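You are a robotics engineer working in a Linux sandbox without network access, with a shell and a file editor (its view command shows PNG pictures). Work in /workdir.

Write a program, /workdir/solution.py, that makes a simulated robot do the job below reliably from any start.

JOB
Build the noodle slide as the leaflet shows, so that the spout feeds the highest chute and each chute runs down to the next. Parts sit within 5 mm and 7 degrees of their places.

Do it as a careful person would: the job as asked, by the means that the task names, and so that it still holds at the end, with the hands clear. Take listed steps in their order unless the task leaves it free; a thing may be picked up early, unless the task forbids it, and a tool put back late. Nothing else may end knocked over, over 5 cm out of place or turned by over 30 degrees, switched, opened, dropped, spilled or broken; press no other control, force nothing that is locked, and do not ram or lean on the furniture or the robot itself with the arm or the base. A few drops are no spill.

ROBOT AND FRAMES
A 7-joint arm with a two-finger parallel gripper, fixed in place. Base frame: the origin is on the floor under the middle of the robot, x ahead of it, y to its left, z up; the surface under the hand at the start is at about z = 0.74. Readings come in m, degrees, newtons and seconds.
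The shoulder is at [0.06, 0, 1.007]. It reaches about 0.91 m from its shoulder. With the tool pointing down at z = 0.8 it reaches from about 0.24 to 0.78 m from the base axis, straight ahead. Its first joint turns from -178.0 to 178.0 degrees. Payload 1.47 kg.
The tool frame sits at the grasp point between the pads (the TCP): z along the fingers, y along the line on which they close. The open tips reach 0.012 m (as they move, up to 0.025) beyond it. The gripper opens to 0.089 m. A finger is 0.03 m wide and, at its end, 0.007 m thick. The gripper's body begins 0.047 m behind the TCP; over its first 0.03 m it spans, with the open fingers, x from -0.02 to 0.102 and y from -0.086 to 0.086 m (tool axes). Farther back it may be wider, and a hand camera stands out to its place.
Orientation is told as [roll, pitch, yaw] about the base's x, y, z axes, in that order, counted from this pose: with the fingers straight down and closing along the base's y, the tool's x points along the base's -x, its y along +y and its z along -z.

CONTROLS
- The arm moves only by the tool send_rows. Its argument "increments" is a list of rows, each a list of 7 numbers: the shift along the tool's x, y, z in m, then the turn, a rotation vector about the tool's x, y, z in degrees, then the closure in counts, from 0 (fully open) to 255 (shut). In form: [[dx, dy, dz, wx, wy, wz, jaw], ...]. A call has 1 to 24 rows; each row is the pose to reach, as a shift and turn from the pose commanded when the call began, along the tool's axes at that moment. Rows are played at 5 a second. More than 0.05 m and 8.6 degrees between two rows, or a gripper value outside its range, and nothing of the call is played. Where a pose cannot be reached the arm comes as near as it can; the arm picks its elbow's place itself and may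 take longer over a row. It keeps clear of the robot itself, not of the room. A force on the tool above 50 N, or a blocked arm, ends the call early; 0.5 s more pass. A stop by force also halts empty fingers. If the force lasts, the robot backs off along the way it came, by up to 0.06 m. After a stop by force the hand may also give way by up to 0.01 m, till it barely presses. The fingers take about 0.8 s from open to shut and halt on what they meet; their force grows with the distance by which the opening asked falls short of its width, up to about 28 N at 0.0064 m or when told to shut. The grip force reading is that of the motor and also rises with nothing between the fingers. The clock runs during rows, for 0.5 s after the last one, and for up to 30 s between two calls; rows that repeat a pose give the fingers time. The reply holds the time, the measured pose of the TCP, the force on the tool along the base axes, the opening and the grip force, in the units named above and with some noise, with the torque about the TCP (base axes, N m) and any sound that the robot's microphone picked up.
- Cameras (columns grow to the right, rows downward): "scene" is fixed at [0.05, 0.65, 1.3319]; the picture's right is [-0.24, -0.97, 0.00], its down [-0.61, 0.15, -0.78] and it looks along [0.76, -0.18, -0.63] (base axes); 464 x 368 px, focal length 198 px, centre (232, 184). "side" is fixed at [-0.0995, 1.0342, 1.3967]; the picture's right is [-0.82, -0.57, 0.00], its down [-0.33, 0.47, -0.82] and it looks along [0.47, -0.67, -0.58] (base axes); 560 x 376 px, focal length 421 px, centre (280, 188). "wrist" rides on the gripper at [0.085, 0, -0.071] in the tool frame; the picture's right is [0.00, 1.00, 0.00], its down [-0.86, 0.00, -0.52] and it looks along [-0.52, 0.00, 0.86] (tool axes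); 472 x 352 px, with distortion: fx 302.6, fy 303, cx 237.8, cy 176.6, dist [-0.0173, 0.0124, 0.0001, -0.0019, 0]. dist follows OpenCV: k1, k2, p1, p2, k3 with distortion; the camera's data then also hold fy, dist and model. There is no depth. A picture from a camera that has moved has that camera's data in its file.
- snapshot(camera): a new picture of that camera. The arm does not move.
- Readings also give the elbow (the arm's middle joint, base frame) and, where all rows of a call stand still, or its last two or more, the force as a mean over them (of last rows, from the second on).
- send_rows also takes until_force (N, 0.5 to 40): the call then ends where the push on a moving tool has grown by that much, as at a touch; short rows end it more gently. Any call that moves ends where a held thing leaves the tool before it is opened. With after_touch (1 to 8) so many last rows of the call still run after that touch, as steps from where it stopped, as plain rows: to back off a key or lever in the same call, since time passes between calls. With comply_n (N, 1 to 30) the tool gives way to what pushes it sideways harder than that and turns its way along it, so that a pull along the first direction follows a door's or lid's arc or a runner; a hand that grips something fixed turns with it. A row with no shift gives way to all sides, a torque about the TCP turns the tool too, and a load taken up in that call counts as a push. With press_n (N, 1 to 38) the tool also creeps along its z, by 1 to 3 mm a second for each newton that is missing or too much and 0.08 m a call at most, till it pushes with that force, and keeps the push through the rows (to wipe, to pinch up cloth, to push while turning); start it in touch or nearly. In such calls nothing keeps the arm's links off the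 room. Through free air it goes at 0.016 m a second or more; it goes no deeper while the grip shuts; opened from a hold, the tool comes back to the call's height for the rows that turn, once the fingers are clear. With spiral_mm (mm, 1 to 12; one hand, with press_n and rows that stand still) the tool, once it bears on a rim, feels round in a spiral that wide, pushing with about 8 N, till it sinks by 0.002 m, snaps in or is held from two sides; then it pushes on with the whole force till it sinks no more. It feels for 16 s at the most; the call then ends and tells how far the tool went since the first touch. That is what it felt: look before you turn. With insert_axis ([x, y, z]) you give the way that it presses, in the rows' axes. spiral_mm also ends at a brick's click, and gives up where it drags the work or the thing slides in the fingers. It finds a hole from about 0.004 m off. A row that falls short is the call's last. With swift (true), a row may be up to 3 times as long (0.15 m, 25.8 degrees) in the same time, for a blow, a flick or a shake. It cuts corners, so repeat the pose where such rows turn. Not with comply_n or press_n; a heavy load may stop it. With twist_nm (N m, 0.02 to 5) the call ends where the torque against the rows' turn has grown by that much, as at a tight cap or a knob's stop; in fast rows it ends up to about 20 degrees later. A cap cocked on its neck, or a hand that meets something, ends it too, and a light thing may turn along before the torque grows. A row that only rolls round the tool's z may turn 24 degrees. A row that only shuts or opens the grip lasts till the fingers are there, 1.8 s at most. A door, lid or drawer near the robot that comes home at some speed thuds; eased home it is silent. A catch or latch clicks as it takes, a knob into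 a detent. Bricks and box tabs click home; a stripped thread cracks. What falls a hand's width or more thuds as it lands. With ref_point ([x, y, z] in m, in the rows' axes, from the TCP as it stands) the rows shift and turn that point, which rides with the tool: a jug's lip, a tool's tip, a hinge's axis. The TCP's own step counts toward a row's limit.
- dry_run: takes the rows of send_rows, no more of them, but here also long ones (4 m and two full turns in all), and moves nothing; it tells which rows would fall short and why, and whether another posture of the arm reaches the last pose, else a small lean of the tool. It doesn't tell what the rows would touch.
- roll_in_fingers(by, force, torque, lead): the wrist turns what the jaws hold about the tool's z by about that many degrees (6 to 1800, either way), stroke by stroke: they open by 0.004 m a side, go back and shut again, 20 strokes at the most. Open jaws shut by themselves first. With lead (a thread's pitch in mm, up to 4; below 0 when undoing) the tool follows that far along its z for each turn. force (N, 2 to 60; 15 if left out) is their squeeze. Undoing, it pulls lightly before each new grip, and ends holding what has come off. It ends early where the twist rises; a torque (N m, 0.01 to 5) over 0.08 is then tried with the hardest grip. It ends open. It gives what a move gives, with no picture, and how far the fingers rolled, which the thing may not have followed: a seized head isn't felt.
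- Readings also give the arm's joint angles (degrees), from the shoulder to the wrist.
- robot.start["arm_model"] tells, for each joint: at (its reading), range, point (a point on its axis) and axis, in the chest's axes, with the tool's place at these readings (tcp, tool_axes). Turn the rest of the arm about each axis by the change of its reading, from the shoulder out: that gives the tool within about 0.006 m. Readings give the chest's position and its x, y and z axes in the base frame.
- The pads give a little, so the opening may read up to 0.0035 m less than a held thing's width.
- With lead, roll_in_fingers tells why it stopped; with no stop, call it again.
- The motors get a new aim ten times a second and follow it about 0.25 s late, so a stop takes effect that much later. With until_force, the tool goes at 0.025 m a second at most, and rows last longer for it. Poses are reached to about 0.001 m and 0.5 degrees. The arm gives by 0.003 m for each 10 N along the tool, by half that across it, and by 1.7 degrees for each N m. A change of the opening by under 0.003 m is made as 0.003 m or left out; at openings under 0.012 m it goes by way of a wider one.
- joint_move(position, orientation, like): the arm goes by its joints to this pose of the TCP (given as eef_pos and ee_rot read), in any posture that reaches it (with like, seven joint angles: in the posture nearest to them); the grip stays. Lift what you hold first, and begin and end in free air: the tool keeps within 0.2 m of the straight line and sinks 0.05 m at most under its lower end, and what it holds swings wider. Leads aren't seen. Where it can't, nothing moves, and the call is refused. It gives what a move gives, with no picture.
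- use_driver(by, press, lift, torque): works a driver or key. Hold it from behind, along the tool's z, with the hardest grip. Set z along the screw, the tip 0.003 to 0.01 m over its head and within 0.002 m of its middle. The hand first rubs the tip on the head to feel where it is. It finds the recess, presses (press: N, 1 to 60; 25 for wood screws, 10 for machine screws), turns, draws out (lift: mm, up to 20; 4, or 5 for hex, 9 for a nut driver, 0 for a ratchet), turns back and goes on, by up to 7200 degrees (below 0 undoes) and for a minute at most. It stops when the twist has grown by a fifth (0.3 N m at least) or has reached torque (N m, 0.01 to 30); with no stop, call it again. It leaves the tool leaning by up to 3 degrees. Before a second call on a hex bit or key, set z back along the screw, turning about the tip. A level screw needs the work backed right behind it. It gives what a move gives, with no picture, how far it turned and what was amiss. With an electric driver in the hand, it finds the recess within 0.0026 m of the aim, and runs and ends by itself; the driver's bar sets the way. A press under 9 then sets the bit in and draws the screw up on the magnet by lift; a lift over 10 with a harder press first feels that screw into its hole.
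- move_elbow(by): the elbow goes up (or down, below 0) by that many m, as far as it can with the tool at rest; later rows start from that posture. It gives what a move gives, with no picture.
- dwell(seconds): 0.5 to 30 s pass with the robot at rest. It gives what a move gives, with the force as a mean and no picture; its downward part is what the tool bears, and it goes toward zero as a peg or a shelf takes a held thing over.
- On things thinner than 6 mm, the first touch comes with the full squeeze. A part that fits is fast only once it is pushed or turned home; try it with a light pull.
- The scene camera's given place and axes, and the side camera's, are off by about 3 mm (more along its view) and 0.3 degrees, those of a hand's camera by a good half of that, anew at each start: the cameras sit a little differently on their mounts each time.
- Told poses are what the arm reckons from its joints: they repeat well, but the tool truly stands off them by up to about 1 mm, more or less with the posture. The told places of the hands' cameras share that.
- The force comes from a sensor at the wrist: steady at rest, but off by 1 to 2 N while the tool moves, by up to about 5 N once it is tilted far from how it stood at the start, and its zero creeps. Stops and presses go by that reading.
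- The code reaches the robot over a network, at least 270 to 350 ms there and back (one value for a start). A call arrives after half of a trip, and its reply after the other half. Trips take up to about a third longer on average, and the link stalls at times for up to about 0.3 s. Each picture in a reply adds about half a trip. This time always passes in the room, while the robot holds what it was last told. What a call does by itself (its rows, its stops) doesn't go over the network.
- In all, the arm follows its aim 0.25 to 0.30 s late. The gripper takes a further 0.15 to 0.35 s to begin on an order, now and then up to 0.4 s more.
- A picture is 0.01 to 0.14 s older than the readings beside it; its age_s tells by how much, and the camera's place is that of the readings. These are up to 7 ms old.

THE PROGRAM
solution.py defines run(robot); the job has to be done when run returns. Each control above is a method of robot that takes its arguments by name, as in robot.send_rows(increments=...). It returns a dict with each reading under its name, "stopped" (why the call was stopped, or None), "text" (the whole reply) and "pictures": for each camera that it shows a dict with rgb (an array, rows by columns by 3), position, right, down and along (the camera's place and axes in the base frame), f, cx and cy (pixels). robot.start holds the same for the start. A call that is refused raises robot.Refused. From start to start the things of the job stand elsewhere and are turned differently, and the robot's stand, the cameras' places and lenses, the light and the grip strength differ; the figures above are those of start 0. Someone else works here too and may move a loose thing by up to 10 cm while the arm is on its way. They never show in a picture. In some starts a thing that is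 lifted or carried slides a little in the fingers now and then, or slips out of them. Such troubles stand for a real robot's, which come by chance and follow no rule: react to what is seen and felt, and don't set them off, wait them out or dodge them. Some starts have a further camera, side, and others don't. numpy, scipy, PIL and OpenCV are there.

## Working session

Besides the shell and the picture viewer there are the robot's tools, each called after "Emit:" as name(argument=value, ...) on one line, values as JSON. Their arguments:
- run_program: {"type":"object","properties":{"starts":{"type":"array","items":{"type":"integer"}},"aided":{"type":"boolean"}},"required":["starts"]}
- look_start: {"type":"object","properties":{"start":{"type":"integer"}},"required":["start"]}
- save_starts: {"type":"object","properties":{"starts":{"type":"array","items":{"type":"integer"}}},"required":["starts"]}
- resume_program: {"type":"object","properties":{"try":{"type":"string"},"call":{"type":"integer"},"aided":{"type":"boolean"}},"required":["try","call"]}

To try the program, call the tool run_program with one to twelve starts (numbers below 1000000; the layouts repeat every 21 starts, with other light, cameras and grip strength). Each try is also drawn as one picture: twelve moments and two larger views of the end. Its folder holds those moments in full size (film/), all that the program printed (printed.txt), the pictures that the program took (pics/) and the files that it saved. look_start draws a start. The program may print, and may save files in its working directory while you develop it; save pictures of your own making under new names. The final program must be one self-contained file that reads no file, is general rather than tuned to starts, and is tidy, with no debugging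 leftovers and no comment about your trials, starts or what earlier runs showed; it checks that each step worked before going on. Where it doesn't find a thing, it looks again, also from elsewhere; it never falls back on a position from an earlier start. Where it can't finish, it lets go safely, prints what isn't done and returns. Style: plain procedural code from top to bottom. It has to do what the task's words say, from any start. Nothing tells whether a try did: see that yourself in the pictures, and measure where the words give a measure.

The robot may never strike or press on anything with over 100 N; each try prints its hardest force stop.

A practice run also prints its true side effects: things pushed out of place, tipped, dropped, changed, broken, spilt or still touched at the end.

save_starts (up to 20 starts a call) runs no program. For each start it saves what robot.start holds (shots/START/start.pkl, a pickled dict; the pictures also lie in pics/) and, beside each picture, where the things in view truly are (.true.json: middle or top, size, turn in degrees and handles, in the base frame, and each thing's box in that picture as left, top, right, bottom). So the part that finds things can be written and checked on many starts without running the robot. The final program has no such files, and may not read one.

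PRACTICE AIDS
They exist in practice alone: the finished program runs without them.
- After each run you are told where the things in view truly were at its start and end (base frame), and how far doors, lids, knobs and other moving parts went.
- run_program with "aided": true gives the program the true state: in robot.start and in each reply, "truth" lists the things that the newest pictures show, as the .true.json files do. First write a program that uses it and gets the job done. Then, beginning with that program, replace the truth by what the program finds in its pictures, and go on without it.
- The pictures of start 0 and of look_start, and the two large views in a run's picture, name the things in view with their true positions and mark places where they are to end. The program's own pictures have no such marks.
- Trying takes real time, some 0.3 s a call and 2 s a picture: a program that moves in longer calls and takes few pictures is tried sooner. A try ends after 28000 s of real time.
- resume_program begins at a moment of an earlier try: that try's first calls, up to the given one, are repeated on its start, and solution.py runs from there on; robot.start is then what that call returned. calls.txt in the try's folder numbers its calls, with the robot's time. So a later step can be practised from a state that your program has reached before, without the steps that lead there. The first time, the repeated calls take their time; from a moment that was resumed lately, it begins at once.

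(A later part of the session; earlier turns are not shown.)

View /workdir/v/a.png

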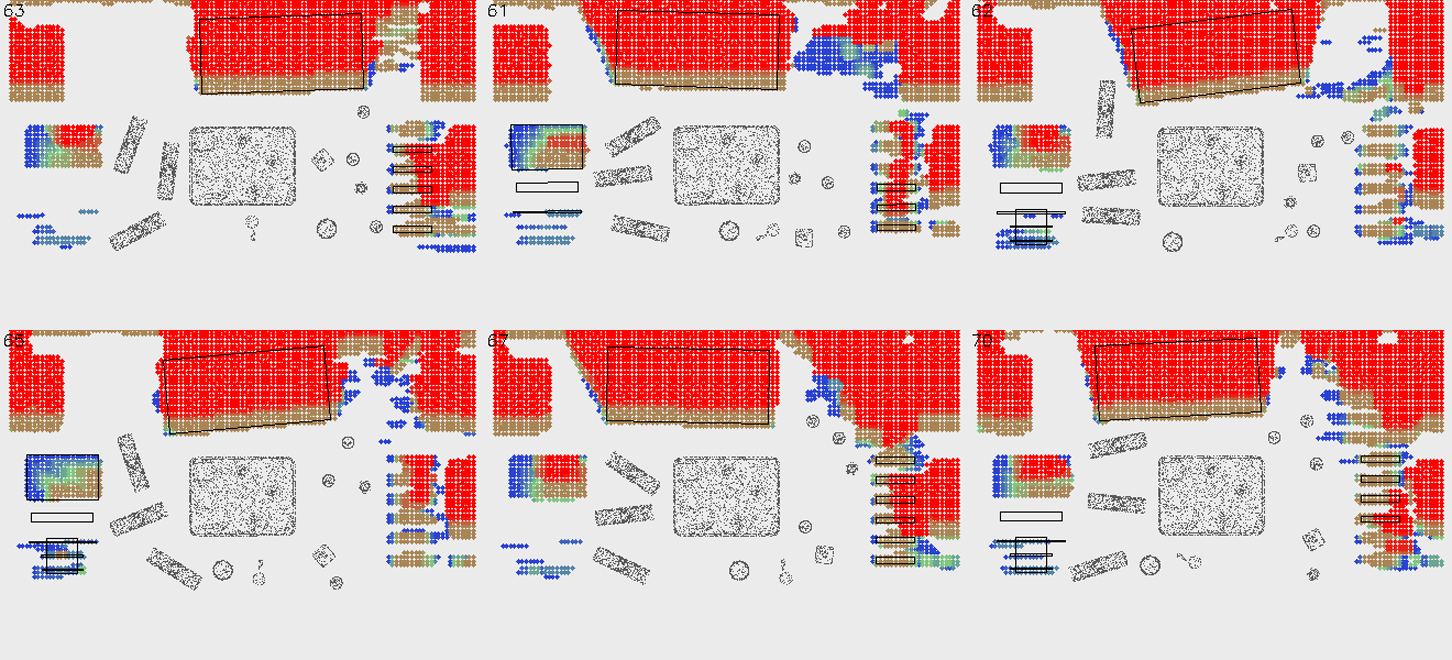

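```bash
cd /workdir; ls src dev | head -100; wc -l src/*.py
```

```text
dev:
base.py
build.sh
devlog.py
dims.py
e1.py
e2.py
e3.py
e4.py
e5.py
e6.py
ed.py
ex1.py
ex2.py
ex3.py
ex4.py
fitdims.py
hook_drop.py
lib.py
meshlib.py
mont.py
prog_drop.py
rec.sh
sol_backup.py
src_022
src_023
survey_test.py
sw.py
t1.py
t10.py
t11.py
t12.py
t13.py
t14.py
t15.py
t16.py
t17.py
t18.py
t19.py
t2.py
t20.py
t21.py
t22.py
t23.py
t24.py
t25.py
t3.py
t30.py
t31.py
t32.py
t33.py
t34.py
t35.py
t36.py
t37.py
t38.py
t39.py
t4.py
t40.py
t41.py
t42.py
t43.py
t5.py
t6.py
t7.py
t8.py
t9.py
tr.sh
u1.py
u10.py
u11.py
u12.py
u2.py
u3.py
u4.py
u5.py
u6.py
u7.py
u8.py
u9.py
verdict.py
w1.py
w10.py
w11.py
w12.py
w13.py
w14.py
w15.py
w16.py
w2.py
w3.py
w4.py
w5.py
w6.py
w7.py
w8.py
w9.py

src:
a_head.py
   65 src/a_head.py
  110 src/b_shapes.py
  221 src/c_arm.py
  197 src/d_see.py
  338 src/e_find.py
  201 src/f_plan.py
  191 src/g_look.py
  379 src/h_job.py
 1702 total
```

```bash
cd /workdir; for f in src/[a-c]_*.py; do echo "#### $f"; cat $f; done
```

```text
#### src/a_head.py
"""Builds the noodle slide: finds the parts with the hand camera, then seats them in the leaflet's order."""
import heapq
from functools import cache
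from itertools import islice
from types import SimpleNamespace

import cv2
import numpy as np
from scipy import ndimage
from scipy.spatial import cKDTree
from scipy.spatial.transform import Rotation

TABLE = 0.74
FULL_OPEN = 0.0887
DOWN = np.diag([-1.0, 1.0, -1.0, 1.0])
S = SimpleNamespace()


class Trouble(Exception):
    """Something did not go as planned; the robot takes stock before it goes on."""


class Hemmed(Trouble):
    """The hand has no room to take a part."""


# ---------------------------------------------------------------- frames

def frame(x=0.0, y=0.0, z=0.0, yaw=0.0, pitch=0.0, roll=0.0):
    T = np.eye(4)
    T[:3, :3] = Rotation.from_euler('xyz', [roll, pitch, yaw], degrees=True).as_matrix()
    T[:3, 3] = x, y, z
    return T


def inverse(T):
    return np.linalg.inv(T)


def apply(T, points):
    return points @ np.swapaxes(T[..., :3, :3], -1, -2) + (T[:3, 3] if T.ndim == 2 else T[..., None, :3, 3])


def shifted(T, by):
    T = T.copy()
    T[..., :3, 3] += by
    return T


def angle_between(A, B):
    return np.degrees(np.arccos(np.clip(((A[..., :3, :3] * B[..., :3, :3]).sum((-1, -2)) - 1) / 2, -1, 1)))


def tilt_of(T):
    return np.degrees(np.arccos(np.clip(T[..., 2, 2], -1, 1)))


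def yaw_of(T):
    return np.degrees(np.arctan2(T[..., 1, 0], T[..., 0, 0]))


def unit(v):
    return v / (np.linalg.norm(v, axis=-1, keepdims=True) + 1e-12)


#### src/b_shapes.py
# ---------------------------------------------------------------- shapes of the kit (given in mm)

GREEN, PALE, BLUE, WHITE, WICKER, WOOD, DARK = range(7)
SHOULDERS = {'short post': 50, 'medium post': 93, 'tall post': 136, 'riser': 152, 'pump': 40}
LENGTHS = {**SHOULDERS, 'strainer': 48, 'spout': 32}
PEGS = {'short post': (30, -69.5), 'medium post': (80, 8), 'tall post': (0, 63)}
RIM = frame(z=0.042, pitch=7)
RING, PUMP_FRAME, BASIN_FLOOR, PEG_FOOT = (-60, -59.5), (-101, 63), 7.5, 13.2


def circle(r, z, n=32):
    a = np.arange(n) * 2 * np.pi / n
    return np.c_[r * np.cos(a), r * np.sin(a), np.full(n, z)]


def oblong(half_x, half_y, r, z):
    a = np.radians(np.linspace(0, 90, 5 if r else 1) + 90 * np.arange(4)[:, None])
    sx, sy = np.array([[1, -1, -1, 1], [1, 1, -1, -1]])[..., None]
    return np.c_[(sx * (half_x - r) + r * np.cos(a)).ravel(), (sy * (half_y - r) + r * np.sin(a)).ravel(), np.full(a.size, z)]


def trough(r, x):
    a = np.linspace(0, np.pi, 14)
    return np.c_[np.full(14, x), -r * np.cos(a), -r * np.sin(a)]


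def loft(rings, colour, at=np.eye(4), hollow=False, creases=True):
    """A closed solid through rings of equal length; a hollow one joins its last ring to its first."""
    n, m = len(rings[0]), len(rings)
    faces = []
    for k in range(m if hollow else m - 1):
        for i in range(n):
            a, b, c, d = k * n + i, k * n + (i + 1) % n, (k + 1) % m * n + (i + 1) % n, (k + 1) % m * n + i
            faces += [(a, b, c), (a, c, d)]
    for i in range(0 if hollow else n // 2 - 1):
        for a, b, c in ((i, i + 1, n - 2 - i), (i, n - 2 - i, n - 1 - i)):
            faces += [(a, c, b), ((m - 1) * n + a, (m - 1) * n + b, (m - 1) * n + c)]
    return apply(at, np.vstack(rings)) / 1000, np.array(faces), colour, creases


def lathe(profile, colour, at=np.eye(4), hollow=False):
    return loft([circle(r, z) for r, z in profile], colour, at, hollow)


def peg(z, colour, at=np.eye(4)):
    return loft([oblong(7, 7, 0, z), oblong(7, 7, 0, z + 12.5), oblong(5.7, 5.7, 0, z + 14)], colour, at)


def shape(solids):
    """Triangles, boxes, points on the edges and points on the skin of a group of solids."""
    rng = np.random.default_rng(0)
    triangles, colours, edges = [], [], []
    for number, (vertices, faces, colour, creases) in enumerate(solids):
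        corners = vertices[faces]
        normals = unit(np.cross(corners[:, 1] - corners[:, 0], corners[:, 2] - corners[:, 0]) * 1e6)
        sides = {}
        for k, face in enumerate(faces):
            for i in range(3):
                sides.setdefault(tuple(sorted((face[i], face[i - 1]))), []).append(k)
        for (a, b), (k, m) in sides.items():
            along, bend = vertices[b] - vertices[a], normals[k] @ normals[m]
            n = max(1, round(np.linalg.norm(along) / 0.002)) * (bend < 0.9999)
            edges += [np.r_[vertices[a] + along * (i + 0.5) / n, unit(along), normals[k], normals[m], creases and bend < 0.85,
                            number, colour] for i in range(n)]
        triangles.append(corners)
        colours += [colour] * len(faces)
    triangles, edges = np.vstack(triangles), np.array(edges)
    areas = np.cross(triangles[:, 1] - triangles[:, 0], triangles[:, 2] - triangles[:, 0]) / 2
    size = np.linalg.norm(areas, axis=1)
    pick = rng.choice(len(size), int(size.sum() / 0.004 ** 2), p=size / size.sum())
    return SimpleNamespace(triangles=triangles, edge=edges[:, :3], along=edges[:, 3:6],
                           normals=edges[:, 6:12].reshape(-1, 2, 3), crease=edges[:, 12] > 0, solid=edges[:, 13],
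                           light=np.isin(edges[:, 14], (WHITE, PALE)),
                           skin=(triangles[pick] * rng.dirichlet([1, 1, 1], len(pick))[..., None]).sum(1),
                           outward=unit(areas[pick] * 1e6), paint=np.array(colours)[pick])


def kit_shapes():
    """Each part stands on its origin with its socket along z; its telling detail is its peg, its nozzle or its ends."""
    solids = {}
    for name in PEGS:
        top = SHOULDERS[name]
        nodes = [p for z in np.arange(34, top, 42.5) for p in ((15.4, z - 3), (16.3, z), (15.4, z + 3))]
        solids[name] = [peg(top, GREEN), lathe([(15.4, 0), *nodes, (15.3, top)], GREEN)]
    solids['riser'] = [peg(152, WHITE), lathe([(11.1, 15.5), (11.1, 152)], WHITE), lathe([(16.1, 0), (16.1, 15.5)], WHITE)]
    solids['pump'] = [peg(39.7, WHITE), loft([oblong(22, 22, 5, 0), oblong(22, 22, 5, 37.7), oblong(20, 20, 3, 39.7)], BLUE)]
    hoops = [point for z in (5.1, 24.4) for point in ((24.8, z - 1), (26, z - 0.5), (26, z + 0.5), (24.8, z + 1))]
    solids['strainer'] = [lathe([(24.8, 0), *hoops, (24.8, 43.4), (26.3, 43.4), (26.3, 47.5), (25.8, 48), (22.9, 48), (23, 3.4)], WICKER)]
    bend = [frame(39.5 + 6.3 * np.sin(np.radians(a)), 0, 18 + 6.3 * np.cos(np.radians(a)), pitch=90 + a) for a in range(0, 91, 18)]
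    pipe = [frame(15, 0, 24.3, pitch=90), *bend, frame(45.8, 0, 11.6, pitch=180)]
    solids['spout'] = [lathe([(16, 0), (16, 28), (13, 32)], BLUE), loft([apply(T, circle(4.5, 0, 16)) for T in pipe], WHITE)]
    slope = frame(z=42, pitch=7)
    solids['chute'] = [loft([np.vstack([trough(19.2, x), trough(17, x)[::-1]]) for x in (-70.8, 75.2)], PALE, slope),
                       loft([trough(19.2, x) for x in (-74.6, -70.8)], PALE, slope),
                       loft([np.vstack([trough(20, x), trough(19.2, x)[::-1]]) for x in (-74.6, 75.2)], GREEN, slope, creases=False),
                       lathe([(15.8, 0), (15.8, 22)], GREEN)]
    solids['basin'] = [lathe([(26.8, BASIN_FLOOR), (31.1, BASIN_FLOOR), (31.1, 14.4), (26.8, 14.4)], PALE, frame(*RING), True),
                       loft([oblong(w, w, r, z) for w, r, z in ((22.4, 2, BASIN_FLOOR), (26.4, 6, BASIN_FLOOR), (26.4, 6, 18.7), (22.4, 2, 18.7))],
                            PALE, frame(*PUMP_FRAME), True)]
    for place in PEGS.values():
        solids['basin'] += [peg(PEG_FOOT, PALE, frame(*place)), lathe([(19, BASIN_FLOOR), (19, PEG_FOOT)], PALE, frame(*place))]
    solids['basin wall'] = [loft([oblong(137 - d, 102 - d, 20 - d, z) for d, z in ((4, 7), (4, 0), (0, 0), (0, 30), (4, 30))], DARK, frame(y=-1.5), True),
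                            loft([oblong(133, 98, 16, z) for z in (0, 7)], DARK, frame(y=-1.5))]
    shapes = {name: shape(group) for name, group in solids.items()}
    for name, model in shapes.items():
        model.detail = abs(model.along[:, 0]) < 0.5 if name == 'chute' else (model.solid == (name == 'spout')) & (name in (*SHOULDERS, 'spout'))
    shapes['chute'].detail &= abs(shapes['chute'].edge[:, 0]) > 0.05
    return shapes


#### src/c_arm.py
# ---------------------------------------------------------------- the arm: kinematics, clearance, paths

def forward(q):
    """Tool frames, joint points and joint axes for rows of joint angles."""
    arm = S.arm
    turn = np.radians(np.atleast_2d(q) - arm['at'])
    R, t = np.tile(np.eye(3), (len(turn), 1, 1)), np.tile(S.chest, (len(turn), 1))
    points, axes = [], []
    for j in range(7):
        points.append(R @ arm['point'][j] + t)
        axes.append(R @ arm['axis'][j])
        K = np.cross(np.eye(3), arm['axis'][j])
        R = R @ (np.eye(3) + np.sin(turn[:, j, None, None]) * K + (1 - np.cos(turn[:, j, None, None])) * (K @ K))
        t = points[-1] - R @ arm['point'][j]
    T = np.tile(np.eye(4), (len(turn), 1, 1))
    T[:, :3, :3], T[:, :3, 3] = R @ arm['tool_axes'].T, R @ arm['tcp'] + t
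    return T, np.stack(points, 1), np.stack(axes, 1)


def solve(goals, q, steps=40):
    """Joint angles near q for the tool frames, and which of them are reached."""
    low, high = S.arm['range'][:, 0] + 7, S.arm['range'][:, 1] - 4
    low[3], high[6] = 33, high[6] - 3
    q = np.clip(np.broadcast_to(q, (len(goals), 7)), low, high)
    for step in range(steps):
        T, points, axes = forward(q)
        spin = np.cross(T[:, :3, :3], goals[:, :3, :3], axis=1).sum(2) / 2
        miss = np.hstack([goals[:, :3, 3] - T[:, :3, 3], 0.25 * spin])
        J = np.concatenate([np.cross(axes, T[:, None, :3, 3] - points), 0.25 * axes], 2)
        pull = -np.radians(q) * [0, 0, 0.15, 0, 0.05, 0, 0] * (step < steps - 20)
        rest = miss - (pull[:, None] @ J)[:, 0]
        dq = pull + (J @ np.linalg.solve(J.transpose(0, 2, 1) @ J + 1e-4 * np.eye(6), rest[..., None]))[..., 0]
        q = np.clip(q + np.degrees(dq) / np.maximum(1, np.abs(dq).max(1, keepdims=True) / 0.4), low, high)
    return q, (np.linalg.norm(miss, axis=1) < 0.001) & (angle_between(T, goals) < 5)


def postures(goals):
    """An easy posture for each tool frame and how awkward it is (inf where there is none)."""
    out = goals[:, :3, 3] - 0.2 * goals[:, :3, 2] - S.shoulder
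    q = np.tile([0.0, 15, 0, 100, 0, 65, 0], (len(goals), 1))
    q[:, 0] = np.degrees(np.arctan2(out[:, 1], out[:, 0]))
    M = forward(q)[0][:, :3, :3].transpose(0, 2, 1) @ goals[:, :3, :3]
    q[:, 6] = np.degrees(np.arctan2(M[:, 1, 0] - M[:, 0, 1], M[:, 0, 0] + M[:, 1, 1]))
    q, ok = solve(goals, q)
    cost = (np.maximum(0, 60 - q[:, 3]) / 15 + np.maximum(0, q[:, 3] - 165) / 10 + np.maximum(0, 25 - q[:, 5]) / 10
            + np.maximum(0, -35 - q[:, 1]) / 5 + np.maximum(0, abs(q[:, 6]) - 130) / 20 + abs(q[:, 4]) / 60 + abs(q[:, 2]) / 40)
    return q, np.where(ok, cost, np.inf)


def tip_depth(width):
    return 0.0255 - (width - 0.02) ** 2 / 0.365


def hand_boxes(width):
    """The hand at this opening as boxes in the tool frame; the first two are the pads."""
    h, tip = width / 2, tip_depth(width)
    side = [[(-0.015, h, tip - 0.047), (0.015, h + 0.0075, tip)],
            [(-0.009, h + 0.005, tip - 0.05), (0.009, h + 0.014, tip - 0.011)],
            [(-0.015, h - 0.001, tip - 0.07), (0.015, h + 0.022, tip - 0.04)],
            [(-0.012, h, -0.08), (0.012, h + 0.045, tip - 0.052)]]
    fingers = [box for (a, b, c), (d, e, f) in side for box in ([(a, b, c), (d, e, f)], [(a, -e, c), (d, -b, f)])]
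    return np.array(fingers + [[(-0.026, -0.052, -0.085), (0.026, 0.052, -0.046)],
                               [(-0.04, -0.052, -0.15), (0.04, 0.052, -0.085)],
                               [(-0.064, -0.02, -0.115), (-0.03, 0.02, -0.065)],
                               [(0.064, -0.02, -0.095), (0.106, 0.02, -0.052)],
                               [(0.03, -0.012, -0.12), (0.08, 0.012, -0.075)],
                               [(-0.047, -0.047, -0.3), (0.047, 0.062, -0.15)]])


def box_gap(T, boxes, cloud):
    """The least distance from boxes in frame T to the cloud, counted up to 4 cm."""
    local = (cloud - T[:3, 3]) @ T[:3, :3]
    local = local[((local > boxes[:, 0].min(0) - 0.04) & (local < boxes[:, 1].max(0) + 0.04)).all(1), None]
    out = np.maximum(boxes[:, 0] - local, local - boxes[:, 1])
    return (np.linalg.norm(np.maximum(out, 0), axis=2) + np.minimum(out.max(2), 0)).min(initial=0.04)


def lowest(T, boxes):
    return T[..., 2, 3] + (boxes * T[..., None, None, 2, :3]).min(-2).sum(-1).min(-1)


def clearances(q, width, cloud, held=None):
    """For each row of joint angles, the gap from arm, hand and held points (tool frame) to the cloud and the table."""
    tools, points, _ = forward(q)
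    boxes = hand_boxes(width)
    column = np.array([(*S.shoulder[:2], z) for z in np.arange(TABLE, 1.08, 0.03)])
    for T, P in zip(tools, points):
        balls = np.array([P[3] + (P[4] - P[3]) * s for s in (0.2, 0.5, 0.75, 1)] + [(P[4] + P[6] - 0.1 * T[:3, 2]) / 2])
        gap = min(cloud.query(balls, distance_upper_bound=0.12)[0].min() - 0.075, balls[:, 2].min() - 0.075 - S.floor,
                  box_gap(T, boxes, cloud.data), lowest(T, boxes) - S.floor + 0.003,
                  box_gap(T, boxes + [[-0.07] * 3, [0.07] * 3], column))
        if held is not None:
            load = apply(T, held)
            gap = min(gap, cloud.query(load, distance_upper_bound=0.04)[0].min() - 0.002, load[:, 2].min() - S.floor + 0.008)
        yield gap


def path_clear(qs, width, cloud, held, margin):
    """Whether straight joint moves through qs keep the margin, or near their ends what those have."""
    dense = [qs[0]]
    for a, b in zip(qs, qs[1:]):
        dense += list(np.linspace(a, b, 2 + int((abs(b - a) * [0.7, 0.7, 0.5, 0.5, 0.3, 0.3, 0.15]).sum()))[1:])
    dense = np.array(dense)
    places = forward(dense)[0][:, :3, 3]
    run = np.r_[0, np.cumsum(np.linalg.norm(np.diff(places, axis=0), axis=1) + 0.0015 * abs(np.diff(dense[:, 6])))]
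    first, last = clearances(dense[[0, -1]], width, cloud, held)
    need = np.minimum(margin, np.minimum(first - 0.003 + 0.1 * run, last - 0.003 + 0.1 * (run[-1] - run)))
    order = np.argsort(np.arange(len(dense)) % 5, kind='stable')
    return all(gap >= least for gap, least in zip(clearances(dense[order], width, cloud, held), need[order]))


def raised(q, heights):
    """Postures near q with the tool at these heights, drawn in toward the shoulder where the reach asks for it."""
    T = forward(q)[0][0]
    inward = unit((S.shoulder - T[:3, 3]) * [1, 1, 0])
    pulls = (0, 0.015, 0.03, 0.06, 0.1, 0.15, 0.22, -0.04, -0.1)
    goals = np.array([shifted(T, inward * d + [0, 0, max(0, z - T[2, 3])]) for z in heights for d in pulls])
    found, ok = solve(goals, q, 20)
    found, ok = found.reshape(len(heights), -1, 7), ok.reshape(len(heights), -1)
    return [row[good.argmax()] if good.any() else None for row, good in zip(found, ok)]


def roomier(q, width, cloud, held):
    """The posture a little to the side of q that has most room."""
    T = forward(q)[0][0]
    found, ok = solve(np.array([shifted(T, side) for side in circle(0.03, 0, 12)]), q, 20)
    return found[np.where(ok, list(clearances(found, width, cloud, held)), -1).argmax()] if ok.any() else q


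def arches(start, goal):
    """Joint paths from start to goal: the straight one, then ever higher ones."""
    ends = forward([start, goal])[0][:, 2, 3]
    heights = ends.min() + np.array([0.02, 0.04, 0.06, 0.09, 0.12, 0.16, 0.2, 0.25, 0.3, 0.36, 0.43])
    paths, up, down = [[goal]], [], []
    for z, a, middle, b in zip(heights, raised(start, heights), raised((start + goal) / 2, heights), raised(goal, heights)):
        up = [a] if a is not None and z > ends[0] + 0.004 else up
        down = [b] if b is not None and z > ends[1] + 0.004 else down
        paths += [up + via + down + [goal] for via in [[], [middle]][:1 + (middle is not None)]]
    return paths


def routes(start, goal, width, cloud, held=None):
    """Clear joint paths from start to goal: roomy ones before tight ones, low ones before high ones."""
    away, entry = roomier(start, width, cloud, held), roomier(goal, width, cloud, held)
    paths = arches(start, goal) + [path + [goal] for path in arches(start, entry)]
    detours = [[away] + path + [goal] for path in arches(away, entry)]
    for margin, options in ((0.03, paths), (0.018, paths), (0.01, paths + detours), (0.005, paths + detours)):
        yield from (path for path in options if path_clear([start] + path, width, cloud, held, margin))


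# ---------------------------------------------------------------- moving

def tool():
    return frame(*S.reading['eef_pos'], *S.reading['ee_rot'][::-1]) @ DOWN


def joints():
    return np.array(S.reading['joint angles'], float)


def counts(width):
    return int(np.clip(round(255 * (1 - width / FULL_OPEN)), 0, 255))


def rows_to(goal, step):
    move = inverse(S.aim) @ goal
    turn = Rotation.from_matrix(move[:3, :3]).as_rotvec(degrees=True)
    n = max(1, int(np.ceil(max(np.linalg.norm(move[:3, 3]) / step, np.linalg.norm(turn) / 6))))
    n = min(n, 22)
    return [[*(move[:3, 3] * k / n).tolist(), *(turn * k / n).tolist(), S.jaw] for k in range(1, n + 1)]


def take_reading(reading, aim=None):
    """Keeps the newest reading and the pose that the arm now aims at; notices a lost part."""
    S.reading = reading
    there = aim is not None and not reading['stopped'] and np.linalg.norm((tool() - aim)[:3, 3]) < 0.003 and angle_between(tool(), aim) < 2
    S.aim = aim if there else tool()
    if S.held and ('left the tool' in (reading['stopped'] or '') or reading['grip_width'] < S.held.width - 0.008):
        S.held.T, S.held, S.jaw = None, None, counts(0.02)
        raise Trouble('the part slipped out of the fingers')


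def line(goal, step=0.025, **options):
    """Moves the tool straight to a frame; returns why it stopped, if it did."""
    rows = rows_to(goal, step)
    take_reading(S.robot.send_rows(increments=rows + rows[-1:] * (not options), **options), goal)
    log('line', S.reading['stopped'] or '', quiet=not S.reading['stopped'])
    return S.reading['stopped']


def set_jaw(width):
    if S.jaw != counts(width):
        S.jaw = counts(width)
        take_reading(S.robot.send_rows(increments=[[0, 0, 0, 0, 0, 0, S.jaw]] * 2), S.aim)


def joint_move(goal, q, splits=2):
    """Goes to a tool frame in posture q, by halves if the robot refuses the whole; returns whether it arrived."""
    turn = Rotation.from_matrix((goal @ DOWN)[:3, :3]).as_euler('xyz', degrees=True)
    try:
        take_reading(S.robot.joint_move(position=goal[:3, 3].tolist(), orientation=turn.tolist(), like=q.tolist()), goal)
    except S.robot.Refused:
        log('refused', splits, q.round(), joints())
        via = (joints() + q) / 2
        return splits > 0 and joint_move(forward(via)[0][0], via, splits - 1) and joint_move(goal, q, splits - 1)
    if S.reading['stopped']:
        raise Trouble('the arm was stopped: ' + S.reading['stopped'])
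    return True


def travel(goal, q, cloud):
    """Goes to a tool frame in posture q along a clear path; returns whether it arrived."""
    held = S.held and apply(S.held.in_hand, S.shapes[S.held.kind].skin[::3])
    for attempt in range(3):
        path = next(islice(routes(joints(), q, S.reading['grip_width'], cloud, held), attempt, None), None)
        if path is None:
            log('no route', q.round(), joints())
            return False
        if all(joint_move(forward(via)[0][0], via) for via in path[:-1]) and joint_move(goal, q):
            return True
    return False
```

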